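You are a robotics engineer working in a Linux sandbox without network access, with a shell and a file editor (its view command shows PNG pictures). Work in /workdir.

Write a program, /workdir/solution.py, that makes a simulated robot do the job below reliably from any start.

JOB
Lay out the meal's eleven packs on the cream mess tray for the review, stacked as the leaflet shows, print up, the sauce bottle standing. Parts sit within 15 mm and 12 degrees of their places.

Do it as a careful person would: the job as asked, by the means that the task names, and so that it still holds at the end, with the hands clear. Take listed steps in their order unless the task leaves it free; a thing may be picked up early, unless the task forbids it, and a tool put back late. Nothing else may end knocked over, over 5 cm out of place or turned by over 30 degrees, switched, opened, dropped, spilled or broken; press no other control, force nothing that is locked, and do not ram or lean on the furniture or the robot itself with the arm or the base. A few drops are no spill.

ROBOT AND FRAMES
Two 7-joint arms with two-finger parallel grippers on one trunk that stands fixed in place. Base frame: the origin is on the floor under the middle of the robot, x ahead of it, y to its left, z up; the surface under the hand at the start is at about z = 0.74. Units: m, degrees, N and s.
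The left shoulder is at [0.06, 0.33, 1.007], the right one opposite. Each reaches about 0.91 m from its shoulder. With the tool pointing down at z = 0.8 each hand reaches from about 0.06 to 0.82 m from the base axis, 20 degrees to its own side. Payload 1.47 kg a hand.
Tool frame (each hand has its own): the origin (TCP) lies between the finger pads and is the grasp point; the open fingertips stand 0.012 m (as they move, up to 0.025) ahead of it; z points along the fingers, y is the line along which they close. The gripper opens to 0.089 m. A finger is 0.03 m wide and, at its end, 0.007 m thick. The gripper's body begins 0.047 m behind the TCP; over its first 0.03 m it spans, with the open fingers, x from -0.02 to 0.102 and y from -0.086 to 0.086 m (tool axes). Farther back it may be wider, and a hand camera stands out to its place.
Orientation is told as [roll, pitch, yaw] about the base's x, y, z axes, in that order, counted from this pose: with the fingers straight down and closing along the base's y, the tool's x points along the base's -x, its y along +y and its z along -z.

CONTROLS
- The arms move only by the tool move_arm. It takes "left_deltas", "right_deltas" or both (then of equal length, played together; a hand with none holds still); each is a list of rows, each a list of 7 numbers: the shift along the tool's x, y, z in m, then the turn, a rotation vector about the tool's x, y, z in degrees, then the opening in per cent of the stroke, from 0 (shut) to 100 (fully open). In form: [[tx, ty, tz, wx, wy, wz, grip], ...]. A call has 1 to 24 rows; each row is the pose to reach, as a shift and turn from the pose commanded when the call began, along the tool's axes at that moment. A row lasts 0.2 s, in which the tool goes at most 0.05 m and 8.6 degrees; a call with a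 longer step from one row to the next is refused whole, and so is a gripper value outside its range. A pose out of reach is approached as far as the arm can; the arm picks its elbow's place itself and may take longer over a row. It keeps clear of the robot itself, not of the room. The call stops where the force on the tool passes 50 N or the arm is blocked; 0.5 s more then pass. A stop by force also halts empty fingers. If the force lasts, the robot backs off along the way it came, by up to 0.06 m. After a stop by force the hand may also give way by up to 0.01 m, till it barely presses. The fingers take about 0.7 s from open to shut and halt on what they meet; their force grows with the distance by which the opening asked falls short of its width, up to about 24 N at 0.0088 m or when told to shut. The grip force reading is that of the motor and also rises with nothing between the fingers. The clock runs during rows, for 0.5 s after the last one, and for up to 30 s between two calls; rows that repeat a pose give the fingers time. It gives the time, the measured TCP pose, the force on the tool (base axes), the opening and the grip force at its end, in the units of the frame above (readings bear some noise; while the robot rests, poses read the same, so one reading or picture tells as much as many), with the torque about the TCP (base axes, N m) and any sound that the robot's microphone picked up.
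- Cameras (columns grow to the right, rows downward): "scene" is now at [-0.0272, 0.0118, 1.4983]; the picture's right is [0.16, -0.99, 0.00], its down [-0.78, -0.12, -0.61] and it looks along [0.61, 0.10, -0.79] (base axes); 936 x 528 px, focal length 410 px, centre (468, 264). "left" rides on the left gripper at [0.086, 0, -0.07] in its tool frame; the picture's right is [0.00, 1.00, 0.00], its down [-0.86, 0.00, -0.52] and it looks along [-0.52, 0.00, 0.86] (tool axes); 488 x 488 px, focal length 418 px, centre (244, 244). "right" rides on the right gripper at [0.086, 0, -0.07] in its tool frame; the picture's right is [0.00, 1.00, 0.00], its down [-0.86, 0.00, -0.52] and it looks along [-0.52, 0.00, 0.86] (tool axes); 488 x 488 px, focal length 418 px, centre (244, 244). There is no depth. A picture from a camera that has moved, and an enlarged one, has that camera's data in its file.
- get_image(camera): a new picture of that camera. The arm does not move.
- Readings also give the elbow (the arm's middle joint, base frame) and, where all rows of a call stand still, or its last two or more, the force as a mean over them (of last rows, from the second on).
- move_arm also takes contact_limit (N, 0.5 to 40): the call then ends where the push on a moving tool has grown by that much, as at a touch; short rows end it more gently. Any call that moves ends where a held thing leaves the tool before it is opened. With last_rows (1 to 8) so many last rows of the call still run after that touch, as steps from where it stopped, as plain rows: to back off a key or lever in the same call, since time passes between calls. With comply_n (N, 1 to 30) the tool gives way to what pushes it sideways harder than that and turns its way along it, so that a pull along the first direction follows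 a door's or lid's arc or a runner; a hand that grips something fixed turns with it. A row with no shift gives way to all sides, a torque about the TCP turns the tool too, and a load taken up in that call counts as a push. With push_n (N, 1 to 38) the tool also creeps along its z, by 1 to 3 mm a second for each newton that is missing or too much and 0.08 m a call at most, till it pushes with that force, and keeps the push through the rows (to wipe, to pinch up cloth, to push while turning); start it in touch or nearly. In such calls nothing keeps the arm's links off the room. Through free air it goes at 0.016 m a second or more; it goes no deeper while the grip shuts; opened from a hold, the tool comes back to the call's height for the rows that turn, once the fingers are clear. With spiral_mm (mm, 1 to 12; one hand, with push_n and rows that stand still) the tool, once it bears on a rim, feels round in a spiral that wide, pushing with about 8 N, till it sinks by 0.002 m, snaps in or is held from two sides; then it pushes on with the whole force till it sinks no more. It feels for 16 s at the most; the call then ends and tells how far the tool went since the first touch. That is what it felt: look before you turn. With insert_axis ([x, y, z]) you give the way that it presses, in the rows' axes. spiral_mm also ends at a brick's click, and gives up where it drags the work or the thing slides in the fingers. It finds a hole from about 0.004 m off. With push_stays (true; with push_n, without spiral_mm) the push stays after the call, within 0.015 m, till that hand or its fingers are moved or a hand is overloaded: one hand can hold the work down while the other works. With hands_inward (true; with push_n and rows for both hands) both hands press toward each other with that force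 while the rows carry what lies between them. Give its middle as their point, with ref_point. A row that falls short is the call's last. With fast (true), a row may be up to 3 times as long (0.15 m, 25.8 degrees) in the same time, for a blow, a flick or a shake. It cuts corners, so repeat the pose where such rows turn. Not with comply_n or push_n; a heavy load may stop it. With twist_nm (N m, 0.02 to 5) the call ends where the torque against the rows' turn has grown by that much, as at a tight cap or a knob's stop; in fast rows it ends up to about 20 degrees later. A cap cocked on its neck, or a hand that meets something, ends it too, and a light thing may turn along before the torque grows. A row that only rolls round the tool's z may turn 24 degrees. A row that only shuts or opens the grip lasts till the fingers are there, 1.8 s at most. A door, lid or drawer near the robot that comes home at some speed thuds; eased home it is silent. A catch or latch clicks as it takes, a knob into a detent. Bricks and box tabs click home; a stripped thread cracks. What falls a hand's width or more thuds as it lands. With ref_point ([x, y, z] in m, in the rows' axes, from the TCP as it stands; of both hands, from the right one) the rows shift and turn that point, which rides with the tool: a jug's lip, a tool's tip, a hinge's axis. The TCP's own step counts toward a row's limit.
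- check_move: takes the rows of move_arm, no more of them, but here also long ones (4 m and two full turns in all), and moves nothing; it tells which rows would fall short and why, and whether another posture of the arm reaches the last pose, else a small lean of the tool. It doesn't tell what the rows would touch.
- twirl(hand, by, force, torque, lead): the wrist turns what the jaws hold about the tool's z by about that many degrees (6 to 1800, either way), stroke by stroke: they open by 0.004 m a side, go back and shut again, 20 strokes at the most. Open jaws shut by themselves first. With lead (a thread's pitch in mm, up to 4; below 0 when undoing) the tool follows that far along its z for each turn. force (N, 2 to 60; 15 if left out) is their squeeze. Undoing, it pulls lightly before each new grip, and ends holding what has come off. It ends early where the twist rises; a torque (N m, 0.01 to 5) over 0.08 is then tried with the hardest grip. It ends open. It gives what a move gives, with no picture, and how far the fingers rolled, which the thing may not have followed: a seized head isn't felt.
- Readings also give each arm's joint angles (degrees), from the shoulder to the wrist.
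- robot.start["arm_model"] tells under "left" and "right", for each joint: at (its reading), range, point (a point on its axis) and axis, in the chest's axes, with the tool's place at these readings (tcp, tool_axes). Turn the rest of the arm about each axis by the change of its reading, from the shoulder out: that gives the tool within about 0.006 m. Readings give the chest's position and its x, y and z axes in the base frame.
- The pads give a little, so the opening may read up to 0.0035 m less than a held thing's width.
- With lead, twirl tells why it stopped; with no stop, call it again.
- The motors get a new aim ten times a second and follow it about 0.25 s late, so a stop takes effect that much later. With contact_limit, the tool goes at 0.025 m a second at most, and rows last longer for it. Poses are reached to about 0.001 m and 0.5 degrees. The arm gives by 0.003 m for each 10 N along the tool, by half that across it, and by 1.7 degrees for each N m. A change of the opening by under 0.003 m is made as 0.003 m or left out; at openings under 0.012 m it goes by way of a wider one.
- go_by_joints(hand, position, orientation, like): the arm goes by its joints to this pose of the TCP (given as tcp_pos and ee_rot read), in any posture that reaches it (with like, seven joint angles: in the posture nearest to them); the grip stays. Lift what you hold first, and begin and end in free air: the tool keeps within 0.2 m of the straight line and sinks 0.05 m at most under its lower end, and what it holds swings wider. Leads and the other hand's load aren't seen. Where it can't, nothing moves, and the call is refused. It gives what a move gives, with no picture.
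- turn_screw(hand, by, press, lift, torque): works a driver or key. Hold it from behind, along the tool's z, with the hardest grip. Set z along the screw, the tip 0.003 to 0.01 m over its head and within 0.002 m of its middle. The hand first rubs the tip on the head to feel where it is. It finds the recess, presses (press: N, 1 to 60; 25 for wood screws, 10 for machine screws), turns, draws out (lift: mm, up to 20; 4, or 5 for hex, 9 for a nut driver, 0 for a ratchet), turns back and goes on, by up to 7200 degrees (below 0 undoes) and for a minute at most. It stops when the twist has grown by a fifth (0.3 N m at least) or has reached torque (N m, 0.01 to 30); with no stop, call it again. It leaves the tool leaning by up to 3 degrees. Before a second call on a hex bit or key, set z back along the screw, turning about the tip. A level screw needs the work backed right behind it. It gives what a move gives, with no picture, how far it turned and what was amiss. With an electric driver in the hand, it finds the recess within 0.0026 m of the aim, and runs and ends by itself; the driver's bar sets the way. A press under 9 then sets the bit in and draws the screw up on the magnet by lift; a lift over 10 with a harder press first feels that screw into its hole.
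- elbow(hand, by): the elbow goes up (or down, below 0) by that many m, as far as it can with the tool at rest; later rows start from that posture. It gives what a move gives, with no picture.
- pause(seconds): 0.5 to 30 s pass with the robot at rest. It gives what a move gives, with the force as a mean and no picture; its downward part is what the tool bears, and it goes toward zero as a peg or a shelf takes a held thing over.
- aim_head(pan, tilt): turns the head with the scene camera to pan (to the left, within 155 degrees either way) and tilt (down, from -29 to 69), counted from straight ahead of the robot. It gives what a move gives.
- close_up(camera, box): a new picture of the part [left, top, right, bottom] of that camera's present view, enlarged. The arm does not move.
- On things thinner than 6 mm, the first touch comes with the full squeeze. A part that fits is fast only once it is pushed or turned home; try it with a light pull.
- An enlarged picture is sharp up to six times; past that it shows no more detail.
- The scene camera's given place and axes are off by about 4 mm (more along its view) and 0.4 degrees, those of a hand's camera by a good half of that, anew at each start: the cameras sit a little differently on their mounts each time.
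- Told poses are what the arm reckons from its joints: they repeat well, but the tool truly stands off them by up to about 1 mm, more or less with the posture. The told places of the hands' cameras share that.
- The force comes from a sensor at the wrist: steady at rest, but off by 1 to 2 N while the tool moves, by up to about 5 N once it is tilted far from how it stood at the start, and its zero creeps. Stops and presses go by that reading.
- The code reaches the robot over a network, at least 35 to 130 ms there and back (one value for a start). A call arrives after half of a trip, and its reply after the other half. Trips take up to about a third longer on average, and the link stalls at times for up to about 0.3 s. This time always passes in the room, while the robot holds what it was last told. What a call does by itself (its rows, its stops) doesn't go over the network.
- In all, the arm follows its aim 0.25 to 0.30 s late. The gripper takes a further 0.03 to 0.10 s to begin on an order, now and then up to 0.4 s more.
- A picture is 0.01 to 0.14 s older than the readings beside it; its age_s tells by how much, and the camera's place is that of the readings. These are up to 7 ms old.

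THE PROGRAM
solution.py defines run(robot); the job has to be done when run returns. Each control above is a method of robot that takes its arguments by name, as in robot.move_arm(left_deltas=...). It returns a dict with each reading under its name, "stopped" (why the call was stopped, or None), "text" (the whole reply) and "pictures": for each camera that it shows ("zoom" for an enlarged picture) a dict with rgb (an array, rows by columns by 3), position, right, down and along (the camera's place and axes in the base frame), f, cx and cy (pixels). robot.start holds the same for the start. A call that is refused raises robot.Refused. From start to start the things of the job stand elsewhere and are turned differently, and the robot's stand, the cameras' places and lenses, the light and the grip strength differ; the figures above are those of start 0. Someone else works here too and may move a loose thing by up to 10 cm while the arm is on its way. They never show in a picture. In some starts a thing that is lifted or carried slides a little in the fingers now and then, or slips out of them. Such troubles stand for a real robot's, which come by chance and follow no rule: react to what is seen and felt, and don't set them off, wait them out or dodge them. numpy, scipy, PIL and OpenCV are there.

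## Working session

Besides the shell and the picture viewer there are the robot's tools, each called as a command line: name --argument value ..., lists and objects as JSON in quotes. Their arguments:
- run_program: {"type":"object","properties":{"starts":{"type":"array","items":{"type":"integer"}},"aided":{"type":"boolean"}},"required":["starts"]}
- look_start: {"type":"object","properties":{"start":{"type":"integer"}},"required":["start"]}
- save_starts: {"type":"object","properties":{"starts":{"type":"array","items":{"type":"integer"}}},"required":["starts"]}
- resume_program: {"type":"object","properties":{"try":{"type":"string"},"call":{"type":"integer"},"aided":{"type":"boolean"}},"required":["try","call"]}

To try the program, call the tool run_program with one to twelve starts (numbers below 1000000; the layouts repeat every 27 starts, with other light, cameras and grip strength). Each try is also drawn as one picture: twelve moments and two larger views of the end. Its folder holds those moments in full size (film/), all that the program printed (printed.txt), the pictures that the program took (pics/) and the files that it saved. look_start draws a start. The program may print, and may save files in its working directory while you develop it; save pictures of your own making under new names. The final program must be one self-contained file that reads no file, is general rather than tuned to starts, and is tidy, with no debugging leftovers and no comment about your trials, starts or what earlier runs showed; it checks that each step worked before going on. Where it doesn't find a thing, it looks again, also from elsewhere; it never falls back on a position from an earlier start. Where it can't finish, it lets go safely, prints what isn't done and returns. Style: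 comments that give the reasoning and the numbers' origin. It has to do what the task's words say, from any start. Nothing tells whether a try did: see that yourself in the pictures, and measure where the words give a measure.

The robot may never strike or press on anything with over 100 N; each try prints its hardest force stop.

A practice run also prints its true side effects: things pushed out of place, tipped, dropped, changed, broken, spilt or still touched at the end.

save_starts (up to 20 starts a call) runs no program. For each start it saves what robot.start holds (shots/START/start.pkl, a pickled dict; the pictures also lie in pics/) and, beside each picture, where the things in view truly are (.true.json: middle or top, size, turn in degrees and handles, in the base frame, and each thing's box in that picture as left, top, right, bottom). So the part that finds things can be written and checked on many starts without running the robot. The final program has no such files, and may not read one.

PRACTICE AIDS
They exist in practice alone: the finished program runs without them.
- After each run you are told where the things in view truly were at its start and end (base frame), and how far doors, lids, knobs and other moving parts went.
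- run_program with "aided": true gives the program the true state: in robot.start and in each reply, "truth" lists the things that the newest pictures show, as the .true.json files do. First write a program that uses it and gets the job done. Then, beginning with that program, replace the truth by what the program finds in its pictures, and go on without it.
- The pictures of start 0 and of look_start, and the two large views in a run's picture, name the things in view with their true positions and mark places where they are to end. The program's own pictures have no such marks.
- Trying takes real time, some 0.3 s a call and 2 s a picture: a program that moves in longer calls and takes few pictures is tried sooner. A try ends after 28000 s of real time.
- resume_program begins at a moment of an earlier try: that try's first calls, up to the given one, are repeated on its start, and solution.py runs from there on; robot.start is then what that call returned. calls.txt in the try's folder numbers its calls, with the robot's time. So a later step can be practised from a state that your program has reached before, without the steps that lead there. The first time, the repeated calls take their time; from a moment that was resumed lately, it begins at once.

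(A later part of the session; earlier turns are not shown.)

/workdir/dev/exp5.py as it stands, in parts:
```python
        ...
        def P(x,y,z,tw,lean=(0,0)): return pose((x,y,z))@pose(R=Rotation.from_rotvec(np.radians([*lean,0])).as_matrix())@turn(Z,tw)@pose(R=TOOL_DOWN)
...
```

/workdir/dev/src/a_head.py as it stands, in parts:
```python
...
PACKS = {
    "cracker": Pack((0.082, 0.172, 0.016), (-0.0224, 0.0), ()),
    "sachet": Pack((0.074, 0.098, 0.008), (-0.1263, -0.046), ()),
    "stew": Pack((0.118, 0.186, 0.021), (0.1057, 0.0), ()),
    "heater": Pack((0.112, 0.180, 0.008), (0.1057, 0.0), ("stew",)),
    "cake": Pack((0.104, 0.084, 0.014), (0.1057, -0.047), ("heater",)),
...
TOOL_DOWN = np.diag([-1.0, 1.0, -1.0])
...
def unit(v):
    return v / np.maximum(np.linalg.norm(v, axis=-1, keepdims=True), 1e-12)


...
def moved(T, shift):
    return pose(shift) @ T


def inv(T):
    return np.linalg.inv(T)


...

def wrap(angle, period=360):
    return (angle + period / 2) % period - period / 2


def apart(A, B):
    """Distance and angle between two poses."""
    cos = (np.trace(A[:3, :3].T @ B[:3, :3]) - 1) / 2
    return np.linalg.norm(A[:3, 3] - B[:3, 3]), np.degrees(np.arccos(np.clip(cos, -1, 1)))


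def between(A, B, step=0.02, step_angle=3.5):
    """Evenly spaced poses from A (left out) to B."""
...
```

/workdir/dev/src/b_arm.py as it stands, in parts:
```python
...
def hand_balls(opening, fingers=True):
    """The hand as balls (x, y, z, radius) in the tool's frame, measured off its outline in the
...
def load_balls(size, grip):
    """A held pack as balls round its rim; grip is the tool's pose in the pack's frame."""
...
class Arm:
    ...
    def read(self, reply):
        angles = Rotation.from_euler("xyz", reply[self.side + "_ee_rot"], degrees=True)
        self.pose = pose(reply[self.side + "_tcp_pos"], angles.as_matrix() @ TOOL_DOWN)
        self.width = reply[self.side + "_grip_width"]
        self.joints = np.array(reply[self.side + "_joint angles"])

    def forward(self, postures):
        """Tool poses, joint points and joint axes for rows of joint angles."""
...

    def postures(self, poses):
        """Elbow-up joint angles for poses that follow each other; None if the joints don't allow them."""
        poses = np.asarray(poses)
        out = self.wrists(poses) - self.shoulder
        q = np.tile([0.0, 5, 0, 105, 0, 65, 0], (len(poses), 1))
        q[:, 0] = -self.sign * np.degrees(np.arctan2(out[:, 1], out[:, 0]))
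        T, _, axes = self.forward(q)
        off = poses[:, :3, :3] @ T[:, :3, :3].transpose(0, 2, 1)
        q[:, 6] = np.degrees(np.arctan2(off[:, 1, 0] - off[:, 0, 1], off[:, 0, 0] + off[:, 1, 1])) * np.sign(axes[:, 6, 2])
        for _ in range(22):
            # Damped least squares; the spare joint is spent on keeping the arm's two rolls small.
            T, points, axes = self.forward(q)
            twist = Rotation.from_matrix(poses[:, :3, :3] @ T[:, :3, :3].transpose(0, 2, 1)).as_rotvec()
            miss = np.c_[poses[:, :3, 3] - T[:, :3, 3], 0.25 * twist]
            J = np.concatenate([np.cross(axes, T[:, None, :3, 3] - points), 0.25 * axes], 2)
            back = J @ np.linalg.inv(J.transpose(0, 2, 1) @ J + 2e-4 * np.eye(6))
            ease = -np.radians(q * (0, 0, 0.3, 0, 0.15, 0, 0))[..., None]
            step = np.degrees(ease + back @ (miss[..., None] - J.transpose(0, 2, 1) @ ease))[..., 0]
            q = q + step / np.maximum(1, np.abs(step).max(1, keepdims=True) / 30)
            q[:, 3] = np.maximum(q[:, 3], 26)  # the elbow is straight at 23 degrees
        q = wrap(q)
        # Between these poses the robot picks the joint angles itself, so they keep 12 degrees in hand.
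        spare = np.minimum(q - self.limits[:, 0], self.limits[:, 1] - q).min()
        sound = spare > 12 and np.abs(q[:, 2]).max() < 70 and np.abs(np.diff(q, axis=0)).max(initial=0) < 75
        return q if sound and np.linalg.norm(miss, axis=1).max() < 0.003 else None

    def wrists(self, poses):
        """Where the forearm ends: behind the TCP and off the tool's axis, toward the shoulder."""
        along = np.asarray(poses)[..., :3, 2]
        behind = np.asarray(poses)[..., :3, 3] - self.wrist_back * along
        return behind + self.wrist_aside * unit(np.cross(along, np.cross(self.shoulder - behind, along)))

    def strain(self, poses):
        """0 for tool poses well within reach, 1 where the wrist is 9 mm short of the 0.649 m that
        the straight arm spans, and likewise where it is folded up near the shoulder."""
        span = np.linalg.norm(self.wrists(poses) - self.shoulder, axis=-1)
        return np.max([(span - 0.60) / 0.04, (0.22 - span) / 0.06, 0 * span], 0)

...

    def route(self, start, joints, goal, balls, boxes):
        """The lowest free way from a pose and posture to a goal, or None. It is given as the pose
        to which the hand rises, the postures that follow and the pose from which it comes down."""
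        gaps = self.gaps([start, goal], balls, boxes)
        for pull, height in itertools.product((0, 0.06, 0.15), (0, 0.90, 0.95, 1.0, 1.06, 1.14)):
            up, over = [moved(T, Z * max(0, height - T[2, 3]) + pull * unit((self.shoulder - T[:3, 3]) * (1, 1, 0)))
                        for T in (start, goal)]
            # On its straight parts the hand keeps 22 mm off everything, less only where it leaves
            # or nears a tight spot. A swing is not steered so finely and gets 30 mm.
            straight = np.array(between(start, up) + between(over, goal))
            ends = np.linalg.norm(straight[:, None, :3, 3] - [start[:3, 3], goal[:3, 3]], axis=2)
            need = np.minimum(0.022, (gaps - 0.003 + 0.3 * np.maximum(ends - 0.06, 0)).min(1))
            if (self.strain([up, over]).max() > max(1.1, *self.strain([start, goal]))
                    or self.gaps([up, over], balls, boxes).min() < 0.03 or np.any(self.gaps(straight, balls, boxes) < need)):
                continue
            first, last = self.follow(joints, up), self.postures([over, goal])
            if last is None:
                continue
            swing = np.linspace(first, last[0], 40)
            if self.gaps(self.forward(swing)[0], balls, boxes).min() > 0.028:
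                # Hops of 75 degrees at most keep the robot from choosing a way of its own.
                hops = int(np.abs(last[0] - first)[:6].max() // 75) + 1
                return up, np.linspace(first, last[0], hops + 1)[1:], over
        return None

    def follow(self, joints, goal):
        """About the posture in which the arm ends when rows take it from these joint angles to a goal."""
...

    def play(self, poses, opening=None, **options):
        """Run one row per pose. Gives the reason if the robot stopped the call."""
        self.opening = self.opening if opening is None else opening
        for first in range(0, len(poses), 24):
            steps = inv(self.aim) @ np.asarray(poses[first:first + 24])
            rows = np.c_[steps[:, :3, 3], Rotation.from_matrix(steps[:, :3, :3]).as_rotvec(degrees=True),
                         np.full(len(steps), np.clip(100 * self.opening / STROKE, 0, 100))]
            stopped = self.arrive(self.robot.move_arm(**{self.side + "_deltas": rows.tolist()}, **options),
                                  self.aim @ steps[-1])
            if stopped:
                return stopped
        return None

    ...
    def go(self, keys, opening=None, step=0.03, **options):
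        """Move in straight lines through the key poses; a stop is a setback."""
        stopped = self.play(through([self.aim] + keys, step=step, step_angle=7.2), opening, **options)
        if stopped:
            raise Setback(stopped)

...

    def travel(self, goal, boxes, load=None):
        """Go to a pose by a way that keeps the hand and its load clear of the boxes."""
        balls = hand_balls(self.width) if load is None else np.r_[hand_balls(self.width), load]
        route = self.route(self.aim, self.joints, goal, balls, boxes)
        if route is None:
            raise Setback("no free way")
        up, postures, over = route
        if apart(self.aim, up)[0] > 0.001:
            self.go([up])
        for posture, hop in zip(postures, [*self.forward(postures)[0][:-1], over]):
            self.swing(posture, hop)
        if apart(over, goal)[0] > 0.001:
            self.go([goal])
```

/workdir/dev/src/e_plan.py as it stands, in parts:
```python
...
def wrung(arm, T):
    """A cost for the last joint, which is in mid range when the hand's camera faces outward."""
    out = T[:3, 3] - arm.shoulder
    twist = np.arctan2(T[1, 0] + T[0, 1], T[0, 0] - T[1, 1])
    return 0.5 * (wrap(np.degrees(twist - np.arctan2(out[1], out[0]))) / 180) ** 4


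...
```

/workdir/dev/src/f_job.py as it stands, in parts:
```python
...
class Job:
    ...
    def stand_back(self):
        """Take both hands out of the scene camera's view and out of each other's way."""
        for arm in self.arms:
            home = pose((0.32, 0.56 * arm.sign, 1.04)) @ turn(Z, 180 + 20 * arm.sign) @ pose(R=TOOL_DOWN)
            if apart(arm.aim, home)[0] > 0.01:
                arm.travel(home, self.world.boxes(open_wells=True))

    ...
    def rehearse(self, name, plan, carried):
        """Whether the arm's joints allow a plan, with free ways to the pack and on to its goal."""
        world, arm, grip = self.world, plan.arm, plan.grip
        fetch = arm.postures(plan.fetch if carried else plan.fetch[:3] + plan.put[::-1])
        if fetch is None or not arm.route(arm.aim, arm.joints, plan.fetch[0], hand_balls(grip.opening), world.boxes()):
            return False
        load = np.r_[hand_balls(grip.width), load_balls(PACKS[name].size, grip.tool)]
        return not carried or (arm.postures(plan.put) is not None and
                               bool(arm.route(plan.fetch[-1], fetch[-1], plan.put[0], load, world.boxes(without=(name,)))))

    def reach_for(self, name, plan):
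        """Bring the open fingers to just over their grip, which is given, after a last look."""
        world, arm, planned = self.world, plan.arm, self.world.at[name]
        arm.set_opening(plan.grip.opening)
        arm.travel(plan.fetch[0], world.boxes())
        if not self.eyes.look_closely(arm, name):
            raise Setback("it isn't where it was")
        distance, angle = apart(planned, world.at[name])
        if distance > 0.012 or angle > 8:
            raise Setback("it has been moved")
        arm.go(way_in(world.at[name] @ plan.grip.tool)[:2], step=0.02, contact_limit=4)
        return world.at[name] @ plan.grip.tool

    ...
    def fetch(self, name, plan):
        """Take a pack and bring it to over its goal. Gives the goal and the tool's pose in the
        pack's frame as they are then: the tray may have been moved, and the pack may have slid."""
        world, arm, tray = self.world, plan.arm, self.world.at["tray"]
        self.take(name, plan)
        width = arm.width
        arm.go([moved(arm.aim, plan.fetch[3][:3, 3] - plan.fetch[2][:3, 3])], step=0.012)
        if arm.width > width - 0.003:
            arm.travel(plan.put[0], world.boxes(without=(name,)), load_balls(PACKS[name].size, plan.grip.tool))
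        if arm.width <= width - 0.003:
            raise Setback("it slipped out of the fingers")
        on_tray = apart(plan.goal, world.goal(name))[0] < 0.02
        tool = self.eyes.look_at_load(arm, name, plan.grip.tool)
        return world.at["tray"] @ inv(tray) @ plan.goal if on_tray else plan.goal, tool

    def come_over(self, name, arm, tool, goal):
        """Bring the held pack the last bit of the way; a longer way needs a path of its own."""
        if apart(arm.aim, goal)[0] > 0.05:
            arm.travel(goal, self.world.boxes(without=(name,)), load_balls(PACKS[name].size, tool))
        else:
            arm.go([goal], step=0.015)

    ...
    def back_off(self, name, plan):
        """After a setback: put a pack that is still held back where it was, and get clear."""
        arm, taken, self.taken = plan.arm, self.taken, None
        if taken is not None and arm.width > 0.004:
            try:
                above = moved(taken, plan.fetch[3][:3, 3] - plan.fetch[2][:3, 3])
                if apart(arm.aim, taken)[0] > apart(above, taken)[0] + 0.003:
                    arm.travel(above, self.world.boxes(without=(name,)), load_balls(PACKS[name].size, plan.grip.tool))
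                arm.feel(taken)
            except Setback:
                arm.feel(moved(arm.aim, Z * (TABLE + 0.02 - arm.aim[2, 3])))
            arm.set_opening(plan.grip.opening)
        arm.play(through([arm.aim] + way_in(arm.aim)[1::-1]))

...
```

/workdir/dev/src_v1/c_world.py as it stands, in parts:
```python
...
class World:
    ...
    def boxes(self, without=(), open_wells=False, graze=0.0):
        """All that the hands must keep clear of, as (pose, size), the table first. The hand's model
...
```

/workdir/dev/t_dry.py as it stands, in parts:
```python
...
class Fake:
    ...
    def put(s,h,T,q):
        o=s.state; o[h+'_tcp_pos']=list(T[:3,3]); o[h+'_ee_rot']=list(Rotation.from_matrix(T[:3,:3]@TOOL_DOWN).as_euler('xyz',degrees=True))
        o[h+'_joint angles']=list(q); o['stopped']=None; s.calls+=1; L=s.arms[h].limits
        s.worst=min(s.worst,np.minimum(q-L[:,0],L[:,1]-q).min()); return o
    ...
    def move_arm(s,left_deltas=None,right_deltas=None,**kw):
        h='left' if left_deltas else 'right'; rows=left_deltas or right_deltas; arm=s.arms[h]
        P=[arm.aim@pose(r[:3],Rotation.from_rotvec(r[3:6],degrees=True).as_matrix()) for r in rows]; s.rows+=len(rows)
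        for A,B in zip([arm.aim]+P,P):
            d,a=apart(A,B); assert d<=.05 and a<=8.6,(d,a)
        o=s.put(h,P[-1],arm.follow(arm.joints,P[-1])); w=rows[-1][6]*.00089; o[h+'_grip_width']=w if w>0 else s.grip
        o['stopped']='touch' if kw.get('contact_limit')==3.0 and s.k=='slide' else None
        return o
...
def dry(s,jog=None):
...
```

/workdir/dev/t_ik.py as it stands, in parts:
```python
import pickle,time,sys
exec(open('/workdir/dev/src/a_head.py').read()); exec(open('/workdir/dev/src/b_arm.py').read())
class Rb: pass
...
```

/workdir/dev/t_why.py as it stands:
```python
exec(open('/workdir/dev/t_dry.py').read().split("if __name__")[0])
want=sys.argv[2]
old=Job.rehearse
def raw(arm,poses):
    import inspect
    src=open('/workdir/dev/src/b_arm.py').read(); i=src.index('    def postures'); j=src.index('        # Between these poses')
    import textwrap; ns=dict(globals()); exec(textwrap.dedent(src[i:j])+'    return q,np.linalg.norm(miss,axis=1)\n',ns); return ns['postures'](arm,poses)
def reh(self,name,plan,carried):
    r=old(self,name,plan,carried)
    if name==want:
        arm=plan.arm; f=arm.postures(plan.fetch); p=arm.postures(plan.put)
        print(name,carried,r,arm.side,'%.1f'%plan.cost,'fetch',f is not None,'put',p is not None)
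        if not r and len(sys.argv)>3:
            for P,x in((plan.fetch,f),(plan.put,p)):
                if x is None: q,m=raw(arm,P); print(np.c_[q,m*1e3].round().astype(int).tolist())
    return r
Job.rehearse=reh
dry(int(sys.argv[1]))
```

```bash
cd /workdir/dev; python3 - <<'E'
s=open('src/b_arm.py').read()
s=s.replace('''        for _ in range(22):
            # Damped least squares; the spare joint is spent on keeping the arm's two rolls small.
''','''        for i in range(26):
            # Damped least squares. The spare joint is spent on keeping the arm's two rolls small
            # and the last joint off its stops, on the same side for all poses.
            if i == 5:
                q[:, 6] = np.unwrap(q[:, 6], period=360)
                q[:, 6] += wrap(q[:, 6].mean()) - q[:, 6].mean()
''')
s=s.replace('''            ease = -np.radians(q * (0, 0, 0.3, 0, 0.15, 0, 0))[..., None]
''','''            ease = q * (0, 0, -0.3, 0, -0.15, 0, 0)
            ease[:, 6] = (np.clip(q[:, 6], -140, 140) - q[:, 6]) * 1.2 * (i >= 5)
            ease = np.radians(ease * (i < 24))[..., None]
''')
s=s.replace("        q = wrap(q)\n","")
s=s.replace("np.abs(q[:, 2]).max() < 70","np.abs(q[:, 2]).max() < 80")
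s=s.replace('''    def route(self, start, joints, goal, balls, boxes):
        """The lowest free way from a pose and posture to a goal, or None. It is given as the pose
        to which the hand rises, the postures that follow and the pose from which it comes down."""
        gaps = self.gaps([start, goal], balls, boxes)
''','''    def route(self, start, joints, ahead, balls, boxes):
        """The lowest free way from a pose and posture to the first of the poses ahead, arriving in
        a posture that suits them all; or None. It is given as the pose to which the hand rises,
        the postures that follow and the pose from which it comes down."""
        goal = ahead[0]
        gaps = self.gaps([start, goal], balls, boxes)
''').replace("self.postures([over, goal])","self.postures([over] + ahead)")
s=s.replace('''    def travel(self, goal, boxes, load=None):
        """Go to a pose by a way that keeps the hand and its load clear of the boxes."""''','''    def travel(self, ahead, boxes, load=None):
        """Go to the first of the poses ahead, keeping the hand and its load clear of the boxes."""''').replace("self.route(self.aim, self.joints, goal, balls","self.route(self.aim, self.joints, ahead, balls")
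s=s.replace('''        if apart(over, goal)[0] > 0.001:
            self.go([goal])''','''        if apart(over, ahead[0])[0] > 0.001:
            self.go(ahead[:1])''')
open('src/b_arm.py','w').write(s)
s=open('src/f_job.py').read()
s=s.replace("arm.travel(home,","arm.travel([home],").replace("arm.travel(plan.fetch[0],","arm.travel(plan.fetch,").replace("arm.travel(plan.put[0],","arm.travel(plan.put,").replace("arm.travel(goal,","arm.travel([goal],").replace("arm.travel(above,","arm.travel([above],")
i=s.index('        fetch = arm.postures(plan.fetch if'); j=s.index('    def reach_for')
s=s[:i]+'''        fetch = arm.postures(plan.fetch)
        if fetch is None or arm.postures(plan.put) is None:
            return False
        load = np.r_[hand_balls(grip.width), load_balls(PACKS[name].size, grip.tool)]
        return bool(arm.route(arm.aim, arm.joints, plan.fetch, hand_balls(grip.opening), world.boxes())
                    and (not carried or arm.route(plan.fetch[-1], fetch[-1], plan.put, load, world.boxes(without=(name,)))))

'''+s[j:]
open('src/f_job.py','w').write(s)
E
export OMP_NUM_THREADS=1; (python3 t_dry.py $(seq 0 13) > /tmp/a.txt 2>&1 &  python3 t_dry.py $(seq 14 26) > /tmp/b.txt 2>&1; wait); cat /tmp/a.txt /tmp/b.txt
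```

```text
0 cr:l0.0 sa:l0.0 st:r2.0 he:r2.0 ca:l0.1 ra:r0.0 su:r0.0 ma:l4.0 mi:l0.3 ja:l0.8 bo:l0.4 167 30 9s
1 cr:l0.4 sa:l0.1 st:r0.0 he:r0.0 ca:r0.0 ra:r0.0 su:r0.0 ma:l1.0 mi:l0.3 ja:l0.8 bo:l0.7 168 16 8s
2 cr:l0.2 sa:l0.1 st:r0.1 he:r0.2 ca:r0.2 ra:r0.0 su:r0.1 ma:l0.6 mi:l0.3 ja:l2.1 bo:l3.9 168 13 8s
3 cr:l1.7 sa:l0.1 st:r0.8 he:r0.8 ca:r0.0 ra:r1.4 su:r0.5 ma:l0.6 mi:l0.3 ja:l0.8 bo:l2.5 167 12 10s
Not done: stew
4 cr:l0.0 sa:l1.2 st:shift-r0.0 he:shift-r0.0 he:r2.1 ca:r0.2 ra:r0.4 su:r2.1 ma:l0.9 mi:l0.3 ja:l0.9 bo:l0.4 176 13 23s
5 cr:l1.2 sa:l0.3 st:r0.3 he:r0.3 ca:r0.9 ra:r1.2 su:r0.4 ma:l7.3 ma:l0.9 mi:l0.3 ja:l1.1 bo:l2.1 188 12 10s
6 cr:l0.0 sa:l0.0 st:r2.1 he:r2.1 ca:l1.9 ra:r0.3 su:r0.0 ma:l2.6 mi:l5.0 mi:l0.3 ja:l1.0 bo:l0.4 187 21 12s
7 cr:l0.2 sa:l0.1 st:r0.3 he:r0.2 ca:l0.0 ra:r0.3 su:r0.2 ma:l2.4 mi:l1.3 ja:l0.8 bo:l0.4 171 12 8s
8 cr:l0.1 sa:l0.5 st:r0.1 he:r0.1 ca:r0.1 ra:r0.1 su:r0.1 ma:l0.6 mi:l8.5 mi:r0.3 ja:l0.8 bo:l0.7 192 -9 7s
9 cr:l0.0 sa:l0.3 st:r3.3 he:r2.2 ca:r1.4 ra:r0.0 su:r0.0 ma:l0.6 mi:r0.3 ja:l0.9 bo:l0.4 169 21 12s
10 cr:l0.0 sa:l0.0 st:r0.0 he:r0.0 ca:r0.5 ra:r0.0 su:r0.0 ma:l0.8 mi:l0.3 ja:l0.9 bo:l7.0 169 28 6s
11 cr:l0.1 sa:l0.1 st:r1.8 he:r1.2 ca:r0.3 ra:r0.3 su:r0.3 ma:l0.7 mi:l0.3 ja:l0.8 bo:l2.4 179 -1 10s
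12 cr:l2.1 sa:l0.2 st:r0.1 he:r0.1 ca:r0.1 ra:r1.0 su:r0.1 ma:l0.6 mi:l4.8 ja:l0.8 bo:l0.4 171 3 9s
13 cr:l0.0 sa:l0.0 st:r1.2 he:r1.2 ca:r0.3 ra:r0.0 su:r0.0 ma:l0.6 mi:l0.3 ja:l1.1 bo:l1.7 165 14 6s
14 cr:l0.9 sa:l0.1 st:r2.1 he:r1.2 ca:r0.3 ra:r1.2 su:r0.4 ma:l1.5 mi:l0.8 ja:l6.3 ja:r0.8 bo:l2.4 191 -48 14s
15 cr:l0.2 sa:l0.1 st:r1.1 he:r1.1 ca:r0.2 ra:r1.4 su:r1.0 ma:l2.6 mi:l0.3 ja:l0.8 bo:l0.7 167 14 15s
16 cr:l2.2 sa:l0.1 st:r0.2 he:r0.2 ca:r0.9 ra:r0.3 su:r0.3 ma:l0.6 mi:l0.6 ja:l0.9 bo:l0.4 177 8 10s
17 cr:l0.0 sa:l0.0 st:r2.4 he:r2.0 ca:r0.4 ra:r0.8 su:r0.2 ma:l0.6 mi:l3.2 ja:l1.1 bo:l3.9 169 11 7s
18 cr:l0.8 sa:l1.1 st:r0.0 he:r0.0 ca:r0.0 ra:r0.0 su:r0.0 ma:l3.4 mi:l0.6 ja:l0.8 bo:l0.4 172 12 6s
19 cr:l1.3 sa:l0.9 st:r1.2 he:r1.2 ca:r2.5 ra:r2.1 su:r2.2 ma:l4.1 mi:r0.3 ja:l2.0 bo:r1.4 178 -23 14s
20 cr:l0.3 sa:l0.1 st:r1.2 he:r2.1 ca:r2.1 ra:r2.1 su:r2.2 ma:l0.7 mi:l0.3 ja:l0.9 bo:l2.7 180 -31 14s
21 cr:l0.0 sa:l0.5 st:r1.0 he:r1.0 ca:r0.3 ra:r0.0 su:r0.0 ma:l2.6 mi:l0.3 ja:r1.1 bo:l0.7 164 29 6s
22 cr:l0.9 sa:l0.0 st:r0.3 he:r0.2 ca:r0.2 ra:r0.2 su:r0.2 ma:l0.6 mi:l0.3 ja:l0.8 bo:l0.4 167 18 7s
23 cr:l0.0 sa:l0.0 st:r0.0 he:r0.0 ca:r0.8 ra:r0.1 su:r0.0 ma:l0.9 mi:l0.3 ja:l2.0 bo:l0.7 164 20 6s
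24 cr:l2.2 sa:l0.2 st:r0.1 he:r0.1 ca:r0.1 ra:r0.2 su:r0.1 ma:l0.6 mi:l0.3 ja:l4.6 bo:l1.4 175 7 7s
25 cr:l0.0 sa:l1.0 st:r1.0 he:r1.0 ca:r1.0 ra:r0.0 su:r0.0 ma:l0.6 mi:l3.1 ja:l1.1 bo:l0.7 161 47 6s
26 cr:l0.0 sa:l0.0 st:r1.0 he:r0.5 ca:r0.0 ra:r0.8 su:r0.0 ma:l0.9 mi:l0.3 ja:l0.9 bo:l0.4 159 33 6s
```

```bash
cd /workdir/dev; python3 t_why.py 4 stew v | cut -c1-150 | head -24; cat > t_why2.py <<'E'
exec(open('/workdir/dev/t_dry.py').read().split("if __name__")[0])
put=Fake.put
def p(s,h,T,q):
    L=s.arms[h].limits
    if np.minimum(q-L[:,0],L[:,1]-q).min()<2: print(s.calls,s.k,np.round(s.state[h+'_joint angles']),'->',q.round(),np.round(s.state[h+'_tcp_pos'],2),T[:3,3].round(2),T[:3,2].round(2))
    return put(s,h,T,q)
Fake.put=p
for s in (8,14,19,20): dry(s)
E
python3 t_why2.py | cut -c1-200
```

```text
stew True False right 0.2 fetch True put True
stew True False right 0.5 fetch False put True
[[17, 15, -28, 107, 8, 60, 174, 0], [23, 19, -34, 111, 13, 54, 170, 0], [24, 21, -36, 112, 16, 52, 169, 0], [18, 16, -29, 108, 9, 58, 173, 0]]
stew True False right 1.0 fetch True put True
stew True False right 1.0 fetch True put False
[[34, 39, 5, 87, -58, 63, -167, 0], [36, 43, 3, 87, -59, 59, -164, 0], [40, 44, 0, 89, -58, 57, -160, 0], [39, 35, 5, 92, -57, 64, -164, 0]]
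stew True False right 1.3 fetch False put True
[[3, 4, -12, 123, 2, 41, 178, 0], [21, 11, -31, 124, 10, 35, 172, 0], [26, 14, -35, 124, 14, 33, 169, 0], [10, 7, -19, 122, 4, 40, 177, 0]]
stew True False right 1.3 fetch False put True
[[19, 29, -35, 89, 15, 79, 169, 0], [21, 30, -36, 96, 17, 72, 168, 0], [21, 31, -36, 97, 18, 71, 167, 0], [19, 27, -35, 93, 14, 77, 170, 0]]
stew True False right 1.8 fetch True put True
stew True False right 1.8 fetch True put False
[[34, 38, 3, 90, -61, 48, -165, 0], [37, 42, -1, 90, -62, 44, -162, 0], [42, 44, -5, 92, -63, 42, -157, 0], [40, 34, 1, 95, -60, 50, -162, 0]]
stew True False right 1.9 fetch True put True
stew True False right 1.9 fetch True put False
[[36, 51, 7, 67, -55, 83, -173, 0], [37, 54, 6, 67, -55, 80, -170, 0], [39, 55, 4, 71, -54, 78, -166, 0], [40, 47, 8, 73, -54, 84, -169, 0]]
stew True False right 2.1 fetch False put True
[[6, 7, -15, 116, 2, 57, 178, 0], [15, 11, -25, 120, 6, 50, 175, 0], [19, 13, -28, 121, 8, 48, 173, 0], [8, 7, -17, 117, 3, 56, 177, 0]]
stew True False right 2.1 fetch False put True
[[20, 24, -34, 97, 14, 63, 170, 0], [22, 27, -36, 101, 19, 58, 167, 0], [23, 29, -36, 102, 20, 56, 166, 0], [21, 24, -34, 98, 15, 62, 169, 0]]
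stew True False right 2.2 fetch False put True
[[-20, -2, 11, 138, 2, 20, 178, 0], [26, 7, -33, 136, 14, 14, 169, 0], [30, 10, -36, 136, 23, 12, 162, 0], [-1, 2, -8, 134, 1, 19, 178, 0]]
stew True False right 2.2 fetch False put False
[[11, 45, -33, 64, 19, 102, 168, 0], [15, 42, -35, 77, 19, 93, 167, 0], [16, 43, -35, 78, 20, 91, 167, 0], [14, 41, -35, 73, 18, 98, 168, 0]]
43 lay [ 38.  16. -12.  99. -35.  29. 144.] -> [ 46.  34. -26. 105. -57.   8. 174.] [ 0.69 -0.05  1.06] [ 0.69 -0.05  0.87] [ 0.71 -0.01 -0.71]
44 lay [ 46.  34. -26. 105. -57.   8. 174.] -> [ 48.  37. -29. 104. -59.   5. 178.] [ 0.69 -0.05  0.87] [ 0.69 -0.05  0.85] [ 0.71 -0.01 -0.71]
45 lay [ 48.  37. -29. 104. -59.   5. 178.] -> [ 51.  42. -33. 103. -61.   2. 184.] [ 0.69 -0.05  0.85] [ 0.69 -0.05  0.82] [ 0.71 -0.01 -0.71]
46 lay [ 51.  42. -33. 103. -61.   2. 184.] -> [ 51.  42. -33. 103. -61.   2. 184.] [ 0.69 -0.05  0.82] [ 0.69 -0.05  0.82] [ 0.71 -0.01 -0.71]
47 lay [ 51.  42. -33. 103. -61.   2. 184.] -> [ 57.  28. -35. 114. -64.   7. 183.] [ 0.69 -0.05  0.82] [ 0.64 -0.05  0.88] [ 0.71 -0.01 -0.71]
48 lay [ 57.  28. -35. 114. -64.   7. 183.] -> [ 55.  24. -32. 114. -60.  10. 178.] [ 0.64 -0.05  0.88] [ 0.64 -0.05  0.9 ] [ 0.71 -0.01 -0.71]
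60 lay [ 46.  31. -25. 106. -56.   9. 173.] -> [ 47.  34. -28. 105. -59.   7. 177.] [ 0.68 -0.05  0.88] [ 0.68 -0.05  0.86] [ 0.71 -0.01 -0.71]
61 lay [ 47.  34. -28. 105. -59.   7. 177.] -> [ 50.  39. -32. 104. -62.   3. 183.] [ 0.68 -0.05  0.86] [ 0.68 -0.05  0.83] [ 0.71 -0.01 -0.71]
62 lay [ 50.  39. -32. 104. -62.   3. 183.] -> [ 50.  39. -32. 104. -62.   3. 183.] [ 0.68 -0.05  0.83] [ 0.68 -0.05  0.83] [ 0.71 -0.01 -0.71]
63 lay [ 50.  39. -32. 104. -62.   3. 183.] -> [ 56.  27. -34. 114. -64.   8. 184.] [ 0.68 -0.05  0.83] [ 0.64 -0.05  0.88] [ 0.71 -0.01 -0.71]
75 lay [ 50.  28. -35. 113. -58.   3. 173.] -> [ 53.  32. -38. 113. -60.  -0. 178.] [ 0.67 -0.1   0.89] [ 0.67 -0.1   0.87] [ 0.71 -0.01 -0.71]
76 lay [ 53.  32. -38. 113. -60.  -0. 178.] -> [ 57.  39. -45. 111. -62.  -6. 184.] [ 0.67 -0.1   0.87] [ 0.67 -0.1   0.84] [ 0.71 -0.01 -0.71]
77 lay [ 57.  39. -45. 111. -62.  -6. 184.] -> [ 57.  39. -45. 111. -62.  -6. 184.] [ 0.67 -0.1   0.84] [ 0.67 -0.1   0.84] [ 0.71 -0.01 -0.71]
78 lay [ 57.  39. -45. 111. -62.  -6. 184.] -> [ 60.  25. -44. 119. -64.   2. 180.] [ 0.67 -0.1   0.84] [ 0.64 -0.1   0.89] [ 0.71 -0.01 -0.71]
79 lay [ 60.  25. -44. 119. -64.   2. 180.] -> [ 59.  23. -42. 119. -62.   4. 177.] [ 0.64 -0.1   0.89] [ 0.64 -0.1   0.9 ] [ 0.71 -0.01 -0.71]
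8 cr:l0.1 sa:l0.5 st:r0.1 he:r0.1 ca:r0.1 ra:r0.1 su:r0.1 ma:l0.6 mi:l8.5 mi:r0.3 ja:l0.8 bo:l0.7 192 -9 7s
11 lay [ 38.  -1.   1. 108. -35.  35. 151.] -> [ 45.  33. -13. 104. -86.  11. 208.] [ 0.56 -0.02  1.14] [ 0.61 -0.05  0.84] [ 0.71 -0.15 -0.69]
12 lay [ 45.  33. -13. 104. -86.  11. 208.] -> [ 46.  36. -14. 102. -91.  10. 214.] [ 0.61 -0.05  0.84] [ 0.61 -0.05  0.82] [ 0.71 -0.15 -0.69]
13 lay [ 46.  36. -14. 102. -91.  10. 214.] -> [ 46.  40. -15. 100. -98.   9. 223.] [ 0.61 -0.05  0.82] [ 0.61 -0.05  0.79] [ 0.71 -0.15 -0.69]
14 lay [ 46.  40. -15. 100. -98.   9. 223.] -> [ 46.  40. -15. 100. -98.   9. 223.] [ 0.61 -0.05  0.79] [ 0.61 -0.05  0.79] [ 0.71 -0.15 -0.69]
15 lay [ 46.  40. -15. 100. -98.   9. 223.] -> [ 49.  25. -14. 111. -82.  13. 205.] [ 0.61 -0.05  0.79] [ 0.58 -0.06  0.88] [ 0.71 -0.15 -0.69]
36 lay [  21.  -14.  -29.  148.  -21.   21. -160.] -> [  23.   16.  -30.  117.   14.   25. -185.] [ 0.51 -0.38  0.92] [ 0.66 -0.4   0.92] [ 0.42 -0.07 -0.91]
37 lay [  23.   16.  -30.  117.   14.   25. -185.] -> [  19.   23.  -26.  114.   20.   21. -190.] [ 0.66 -0.4   0.92] [ 0.68 -0.4   0.88] [ 0.42 -0.07 -0.91]
38 lay [  19.   23.  -26.  114.   20.   21. -190.] -> [  18.   25.  -25.  114.   22.   19. -191.] [ 0.68 -0.4   0.88] [ 0.68 -0.4   0.86] [ 0.42 -0.07 -0.91]
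39 lay [  18.   25.  -25.  114.   22.   19. -191.] -> [  18.   25.  -25.  114.   22.   19. -191.] [ 0.68 -0.4   0.86] [ 0.68 -0.4   0.86] [ 0.42 -0.07 -0.91]
40 lay [  18.   25.  -25.  114.   22.   19. -191.] -> [  22.   20.  -29.  112.   17.   26. -188.] [ 0.68 -0.4   0.86] [ 0.68 -0.4   0.92] [ 0.42 -0.07 -0.91]
41 lay [  22.   20.  -29.  112.   17.   26. -188.] -> [  27.   12.  -36.   99.    8.   47. -181.] [ 0.68 -0.4   0.92] [ 0.68 -0.4   1.06] [ 0.42 -0.07 -0.91]
14 cr:l0.9 sa:l0.1 st:r2.1 he:r1.2 ca:r0.3 ra:r1.2 su:r0.4 ma:l1.5 mi:l0.8 ja:l6.3 ja:r0.8 bo:l2.4 191 -48 12s
100 lay [-31. -12.  32. 150.  21.  16. 162.] -> [-32.  18.  31. 119. -19.  22. 192.] [ 0.51 -0.34  0.9 ] [ 0.66 -0.35  0.9 ] [ 0.42  0.   -0.91]
101 lay [-32.  18.  31. 119. -19.  22. 192.] -> [-27.  25.  26. 115. -26.  18. 197.] [ 0.66 -0.35  0.9 ] [ 0.68 -0.35  0.86] [ 0.42  0.   -0.91]
102 lay [-27.  25.  26. 115. -26.  18. 197.] -> [-26.  27.  24. 115. -28.  16. 198.] [ 0.68 -0.35  0.86] [ 0.68 -0.35  0.84] [ 0.42  0.   -0.91]
103 lay [-26.  27.  24. 115. -28.  16. 198.] -> [-26.  27.  24. 115. -28.  16. 198.] [ 0.68 -0.35  0.84] [ 0.68 -0.35  0.84] [ 0.42  0.   -0.91]
104 lay [-26.  27.  24. 115. -28.  16. 198.] -> [-31.  22.  30. 114. -22.  23. 194.] [ 0.68 -0.35  0.84] [ 0.68 -0.35  0.89] [ 0.42  0.   -0.91]
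105 lay [-31.  22.  30. 114. -22.  23. 194.] -> [-34.  17.  34. 111. -16.  30. 189.] [ 0.68 -0.35  0.89] [ 0.68 -0.35  0.95] [ 0.42  0.   -0.91]
19 cr:l1.3 sa:l0.9 st:r1.2 he:r1.2 ca:r2.5 ra:r2.1 su:r2.2 ma:l4.1 mi:r0.3 ja:l2.0 bo:r1.4 178 -23 14s
52 lay [-33. -14.  29. 143.  19.  26. 162.] -> [-32.  20.  29. 113. -16.  25. 187.] [ 0.53 -0.36  0.95] [ 0.68 -0.37  0.91] [ 0.42  0.   -0.91]
53 lay [-32.  20.  29. 113. -16.  25. 187.] -> [-28.  27.  25. 110. -21.  22. 190.] [ 0.68 -0.37  0.91] [ 0.7  -0.37  0.87] [ 0.42  0.   -0.91]
54 lay [-28.  27.  25. 110. -21.  22. 190.] -> [-27.  28.  24. 110. -23.  20. 191.] [ 0.7  -0.37  0.87] [ 0.7  -0.37  0.86] [ 0.42  0.   -0.91]
55 lay [-27.  28.  24. 110. -23.  20. 191.] -> [-27.  28.  24. 110. -23.  20. 191.] [ 0.7  -0.37  0.86] [ 0.7  -0.37  0.86] [ 0.42  0.   -0.91]
56 lay [-27.  28.  24. 110. -23.  20. 191.] -> [-30.  24.  28. 108. -19.  26. 188.] [ 0.7  -0.37  0.86] [ 0.7  -0.37  0.91] [ 0.42  0.   -0.91]
57 lay [-30.  24.  28. 108. -19.  26. 188.] -> [-35.  15.  35.  95. -10.  48. 182.] [ 0.7  -0.37  0.91] [ 0.7  -0.37  1.06] [ 0.42  0.   -0.91]
70 lay [  25.  -20.  -22.  156.  -27.   19. -154.] -> [  32.    9.  -27.  127.    4.   20. -176.] [ 0.47 -0.29  0.91] [ 0.62 -0.28  0.91] [ 0.42  0.   -0.91]
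71 lay [  32.    9.  -27.  127.    4.   20. -176.] -> [  29.   18.  -23.  124.   12.   15. -183.] [ 0.62 -0.28  0.91] [ 0.64 -0.28  0.87] [ 0.42  0.   -0.91]
72 lay [  29.   18.  -23.  124.   12.   15. -183.] -> [  27.   19.  -21.  125.   14.   13. -184.] [ 0.64 -0.28  0.87] [ 0.64 -0.28  0.85] [ 0.42  0.   -0.91]
73 lay [  27.   19.  -21.  125.   14.   13. -184.] -> [  27.   19.  -21.  125.   14.   13. -184.] [ 0.64 -0.28  0.85] [ 0.64 -0.28  0.85] [ 0.42  0.   -0.91]
74 lay [  27.   19.  -21.  125.   14.   13. -184.] -> [  32.   14.  -26.  123.    8.   20. -180.] [ 0.64 -0.28  0.85] [ 0.64 -0.28  0.9 ] [ 0.42  0.   -0.91]
75 lay [  32.   14.  -26.  123.    8.   20. -180.] -> [  37.    5.  -32.  116.    0.   35. -174.] [ 0.64 -0.28  0.9 ] [ 0.64 -0.28  1.  ] [ 0.42  0.   -0.91]
104 lay [  41.  -22.  -38.  138.  -24.   37. -162.] -> [  36.   23.  -37.  114.   29.   25. -200.] [ 0.53 -0.33  1.  ] [ 0.68 -0.32  0.9 ] [ 0.42  0.   -0.91]
105 lay [  36.   23.  -37.  114.   29.   25. -200.] -> [  31.   30.  -32.  110.   35.   22. -204.] [ 0.68 -0.32  0.9 ] [ 0.7  -0.32  0.86] [ 0.42  0.   -0.91]
106 lay [  31.   30.  -32.  110.   35.   22. -204.] -> [  30.   32.  -30.  110.   37.   21. -206.] [ 0.7  -0.32  0.86] [ 0.7  -0.32  0.84] [ 0.42  0.   -0.91]
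107 lay [  30.   32.  -30.  110.   37.   21. -206.] -> [  30.   32.  -30.  110.   37.   21. -206.] [ 0.7  -0.32  0.84] [ 0.7  -0.32  0.84] [ 0.42  0.   -0.91]
108 lay [  30.   32.  -30.  110.   37.   21. -206.] -> [  34.   27.  -36.  109.   31.   26. -201.] [ 0.7  -0.32  0.84] [ 0.7  -0.32  0.89] [ 0.42  0.   -0.91]
109 lay [  34.   27.  -36.  109.   31.   26. -201.] -> [  40.   19.  -45.  102.   21.   40. -193.] [ 0.7  -0.32  0.89] [ 0.7  -0.32  1.  ] [ 0.42  0.   -0.91]
20 cr:l0.3 sa:l0.1 st:r1.2 he:r2.1 ca:r2.1 ra:r2.1 su:r2.2 ma:l0.7 mi:l0.3 ja:l0.9 bo:l2.7 180 -31 15s
```

```bash
cd /workdir/dev; python3 - <<'E'
s=open('src/b_arm.py').read()
i=s.index('    def postures'); j=s.index('    def wrists')
s=s[:i]+'''    def follow(self, postures, goal, rolls=None, steps=6):
        """The joint angles that bring the tool to a goal with the least motion (damped least
        squares), as rows do, and by how much they miss it. rolls draws the upper arm to those angles."""
        for i in range(steps):
            T, points, axes = self.forward(postures)
            twist = Rotation.from_matrix(goal[:3, :3] @ T[:, :3, :3].transpose(0, 2, 1)).as_rotvec()
            miss = np.c_[goal[:3, 3] - T[:, :3, 3], 0.25 * twist]
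            J = np.concatenate([np.cross(axes, T[:, None, :3, 3] - points), 0.25 * axes], 2)
            back = J @ np.linalg.inv(J.transpose(0, 2, 1) @ J + 2e-4 * np.eye(6))
            ease = np.zeros((len(T), 7, 1))
            if rolls is not None and i < steps - 3:
                ease[:, 2, 0] = 0.6 * np.radians(rolls - postures[:, 2])
            step = np.degrees(ease + back @ (miss[..., None] - J.transpose(0, 2, 1) @ ease))[..., 0]
            postures = postures + step / np.maximum(1, np.abs(step).max(1, keepdims=True) / 25)
            postures[:, 3] = np.maximum(postures[:, 3], 26)  # the elbow is straight at 23 degrees
        return postures, np.linalg.norm(miss, axis=1)

    def spare(self, postures):
        """How far the joints are from their stops."""
        return np.minimum(postures - self.limits[:, 0], self.limits[:, 1] - postures).min(-1)

    def postures(self, poses):
        """Joint angles for poses that follow each other by rows; None if the joints don't allow them.
        The elbow is up, or swung aside where that keeps the wrist off its stops."""
        rolls, lowest = np.array([0, 25, -25, 50, -50]), int(np.argmin([T[2, 3] for T in poses]))
        out = self.wrists(poses[lowest]) - self.shoulder
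        seeds = np.tile([-self.sign * np.degrees(np.arctan2(out[1], out[0])), 5, 0, 105, 0, 65, 0], (len(rolls), 1))
        T, _, axes = self.forward(seeds[:1])
        seeds[:, 6] = twist_of(poses[lowest] @ inv(T[0])) * np.sign(axes[0, 6, 2])
        found = {lowest: self.follow(seeds, poses[lowest], rolls, 22)}
        found[lowest] = wrap(found[lowest][0]), found[lowest][1]
        for i in [*range(lowest + 1, len(poses)), *range(lowest - 1, -1, -1)]:
            found[i] = self.follow(found[i - np.sign(i - lowest)][0], poses[i])
        postures, misses = [np.array([found[i][part] for i in range(len(poses))]) for part in (0, 1)]
        spare = np.where(misses.max(0) < 0.003, self.spare(postures).min(0), -99)
        best = np.argmax(np.minimum(spare, 35) - np.abs(rolls) / 5)
        return postures[:, best] if spare[best] > 8 else None

'''+s[j:]
i=s.index('    def route'); j=s.index('    def play')
s=s[:i]+'''    def clear_of(self, T, balls, boxes):
        """The nearest pose over T, in a free straight line, at which the hand has 30 mm of room."""
        gap, inward = self.gaps([T], balls, boxes)[0], unit((self.shoulder - T[:3, 3]) * (1, 1, 0))
        for rise, pull in sorted(itertools.product((0, 0.02, 0.04, 0.06, 0.09, 0.12, 0.16), (0, 0.035, 0.08)), key=sum):
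            up = moved(T, Z * rise + inward * pull)
            gaps = self.gaps(between(T, up, step=0.01), balls, boxes)
            if gaps[-1] > 0.03 and gaps.min() > min(gap, 0.02) - 0.003 and self.strain(up) <= max(1.1, self.strain(T)):
                return up
        return None

    def route(self, start, joints, ahead, balls, boxes):
        """A free way from a pose and posture to the first of the poses ahead, arriving in a posture
        that suits them all; or None. It is given as the pose to which the hand rises, the postures
        through which the arm swings and the pose from which the hand comes down."""
        up, over = self.clear_of(start, balls, boxes), self.clear_of(ahead[0], balls, boxes)
        last = None if up is None or over is None else self.postures([over] + ahead)
        if last is None:
            return None
        first, last = self.follow(joints[None], up)[0][0], last[0]
        # Where something is in the way, the shoulder lifts the arm and the elbow draws it in.
        for lift, fold, stops in [(0, 0, ())] + [(lift, fold, stops) for fold in (0, 25, 50) for lift in (12, 24, 36)
                                                 for stops in ((0.5,), (0.15, 0.85), (0, 1))]:
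            raised = np.array([0, -lift - 0.6 * fold, 0, fold, 0, lift - 0.4 * fold, 0])
            keys = np.array([first] + [first + s * (last - first) + raised for s in stops] + [last])
            # Hops of 70 degrees at most keep the robot from choosing a way of its own.
            hops = np.concatenate([np.linspace(a, b, int(np.abs(b - a)[:6].max() // 70) + 2)[1:] for a, b in zip(keys, keys[1:])])
            swing = np.concatenate([np.linspace(a, b, int(np.abs(b - a).max() // 4) + 3) for a, b in zip(keys, keys[1:])])
            if (self.spare(hops).min() > 3 and self.strain(self.forward(hops)[0]).max() < 1.3
                    and self.gaps(self.forward(swing)[0], balls, boxes).min() > 0.023):
                return up, hops, over
        return None

'''+s[j:]
open('src/b_arm.py','w').write(s)
s=open('src/a_head.py').read()
s=s.replace('''def wrap(''','''def twist_of(T):
    """The turn about z that is left of a pose's rotation once its lean is taken out."""
    return np.degrees(np.arctan2(T[1, 0] - T[0, 1], T[0, 0] + T[1, 1]))


def wrap(''')
open('src/a_head.py','w').write(s)
s=open('src/e_plan.py').read()
s=s.replace('''    twist = np.arctan2(T[1, 0] + T[0, 1], T[0, 0] - T[1, 1])
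    return 0.5 * (wrap(np.degrees(twist - np.arctan2(out[1], out[0]))) / 180) ** 4
''','''    return 0.5 * (wrap(twist_of(T[:3, :3] @ TOOL_DOWN) + 180 - np.degrees(np.arctan2(out[1], out[0]))) / 180) ** 4
''')
open('src/e_plan.py','w').write(s)
s=open('t_dry.py').read()
s=s.replace("o=s.put(h,P[-1],arm.follow(arm.joints,P[-1]))","q=arm.joints[None]\n        for T in P[::-3][::-1]: q=arm.follow(q,T,steps=3)[0]\n        o=s.put(h,P[-1],q[0])")
open('t_dry.py','w').write(s)
E
export OMP_NUM_THREADS=1; (python3 t_dry.py $(seq 0 13) > /tmp/a.txt 2>&1 &  python3 t_dry.py $(seq 14 26) > /tmp/b.txt 2>&1; wait); cat /tmp/a.txt /tmp/b.txt
```

```text
0 cr:l0.0 sa:l0.0 st:r2.0 he:r2.0 ca:l0.1 ra:r0.0 su:r0.0 ma:l4.0 mi:l0.3 ja:l0.8 bo:l0.4 169 31 10s
1 cr:l0.1 sa:l0.1 st:r0.0 he:r0.0 ca:r0.0 ra:r0.0 su:r0.0 ma:l1.0 mi:l0.3 ja:l0.8 bo:l0.7 172 31 8s
2 cr:l0.2 sa:l0.1 st:r0.1 he:r0.2 ca:r0.1 ra:r0.0 su:r0.1 ma:l0.6 mi:l0.3 ja:l2.1 bo:l3.9 177 22 8s
3 cr:l0.1 sa:l0.1 st:r0.8 he:r0.8 ca:r0.0 ra:r1.4 su:r0.5 ma:l0.6 mi:l0.3 ja:l0.8 bo:l2.5 174 24 6s
4 cr:l0.0 sa:l0.1 st:r0.2 he:r0.2 ca:r0.2 ra:r0.2 su:r0.2 ma:l0.9 mi:l0.3 ja:l0.9 bo:l0.4 180 8 8s
5 cr:l0.2 sa:l0.3 st:r0.1 he:r0.1 ca:r0.1 ra:r0.1 su:r0.1 ma:l7.3 ma:l0.9 mi:l0.3 ja:l1.1 bo:l2.1 195 11 8s
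6 cr:l0.0 sa:l0.0 st:r2.1 he:r2.1 ca:l1.9 ra:r0.3 su:r0.0 ma:l2.6 mi:l5.0 mi:l0.3 ja:l1.0 bo:l0.4 189 25 12s
7 cr:l0.2 sa:l0.1 st:r0.1 he:r0.1 ca:l0.0 ra:r0.2 su:r0.1 ma:l2.4 mi:l1.3 ja:l0.8 bo:l0.4 178 20 6s
8 cr:l0.1 sa:l0.5 st:r0.3 he:r0.9 ca:r0.1 ra:r0.1 su:r0.1 ma:l0.6 mi:l8.5 mi:r0.3 ja:l0.8 bo:l0.7 197 13 8s
9 cr:l0.0 sa:l0.3 st:r3.3 he:r2.2 ca:r1.4 ra:r0.0 su:r0.0 ma:l0.6 mi:r0.3 ja:l0.9 bo:l0.4 174 36 13s
10 cr:l0.0 sa:l0.0 st:r0.0 he:r0.0 ca:r0.5 ra:r0.0 su:r0.0 ma:l0.8 mi:l0.3 ja:l0.9 bo:l7.0 175 17 6s
11 cr:l0.1 sa:l0.1 st:r0.1 he:r0.1 ca:r0.1 ra:r0.2 su:r0.1 ma:l0.7 mi:l0.3 ja:l0.8 bo:l2.4 180 12 7s
12 cr:l0.1 sa:l0.2 st:r0.1 he:r0.1 ca:r0.1 ra:r1.0 su:r0.1 ma:l0.6 mi:l4.8 ja:l0.8 bo:l0.4 173 19 8s
13 cr:l0.0 sa:l0.0 st:r1.2 he:r1.2 ca:r0.3 ra:r0.0 su:r0.0 ma:l0.6 mi:l0.3 ja:l1.1 bo:l1.7 171 23 8s
14 cr:l0.1 sa:l0.1 st:r0.1 he:r0.1 ca:r0.1 ra:r0.9 su:r0.1 ma:l1.5 mi:l0.8 ja:l6.3 ja:r0.8 bo:l2.4 193 8 9s
15 cr:l0.2 sa:l0.1 st:r0.9 he:r0.9 ca:r0.1 ra:r1.4 su:r0.6 ma:l2.6 mi:l0.3 ja:l0.8 bo:l0.7 178 13 10s
16 cr:l0.1 sa:l0.1 st:r0.2 he:r0.2 ca:r0.3 ra:r0.3 su:r0.3 ma:l0.6 mi:l0.6 ja:l0.9 bo:l0.4 181 13 9s
17 cr:l0.0 sa:l0.0 st:r2.4 he:r2.0 ca:r0.4 ra:r0.8 su:r0.2 ma:l0.6 mi:l3.2 ja:l1.1 bo:l3.9 174 19 7s
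18 cr:l0.8 sa:l1.1 st:r0.0 he:r0.0 ca:r0.0 ra:r0.0 su:r0.0 ma:l3.4 mi:l0.6 ja:l0.8 bo:l0.4 179 16 8s
19 cr:l1.0 sa:l0.9 st:r0.3 he:r0.4 ca:r0.1 ra:r1.1 su:r0.2 ma:l4.1 mi:r0.3 ja:l2.0 bo:r1.4 183 11 7s
20 cr:l0.1 sa:l0.1 st:r0.1 he:r0.1 ca:r0.1 ra:r1.3 su:r0.1 ma:l0.7 mi:l0.3 ja:l0.9 bo:l2.7 177 12 7s
21 cr:l0.0 sa:l0.5 st:r1.0 he:r1.0 ca:r0.3 ra:r0.0 su:r0.0 ma:l2.6 mi:l0.3 ja:r1.1 bo:l0.7 169 37 6s
22 cr:l0.1 sa:l0.0 st:r0.3 he:r0.2 ca:l0.0 ra:r0.2 su:r0.2 ma:l0.6 mi:l0.3 ja:l0.8 bo:l0.4 176 13 7s
23 cr:l0.0 sa:l0.0 st:r0.0 he:r0.0 ca:r0.8 ra:r0.1 su:r0.0 ma:l0.9 mi:l0.3 ja:l2.0 bo:l0.7 169 20 6s
24 cr:l0.2 sa:l0.2 st:r0.1 he:r0.1 ca:r0.1 ra:r0.2 su:r0.1 ma:l0.6 mi:l0.3 ja:l4.6 bo:l1.4 179 16 6s
25 cr:l0.0 sa:l1.0 st:r1.0 he:r1.0 ca:r1.0 ra:r0.0 su:r0.0 ma:l0.6 mi:l3.1 ja:l1.1 bo:l0.7 166 47 6s
26 cr:l0.0 sa:l0.0 st:r1.0 he:r0.5 ca:r0.0 ra:r0.8 su:r0.0 ma:l0.9 mi:l0.3 ja:l0.9 bo:l0.4 162 33 6s
```

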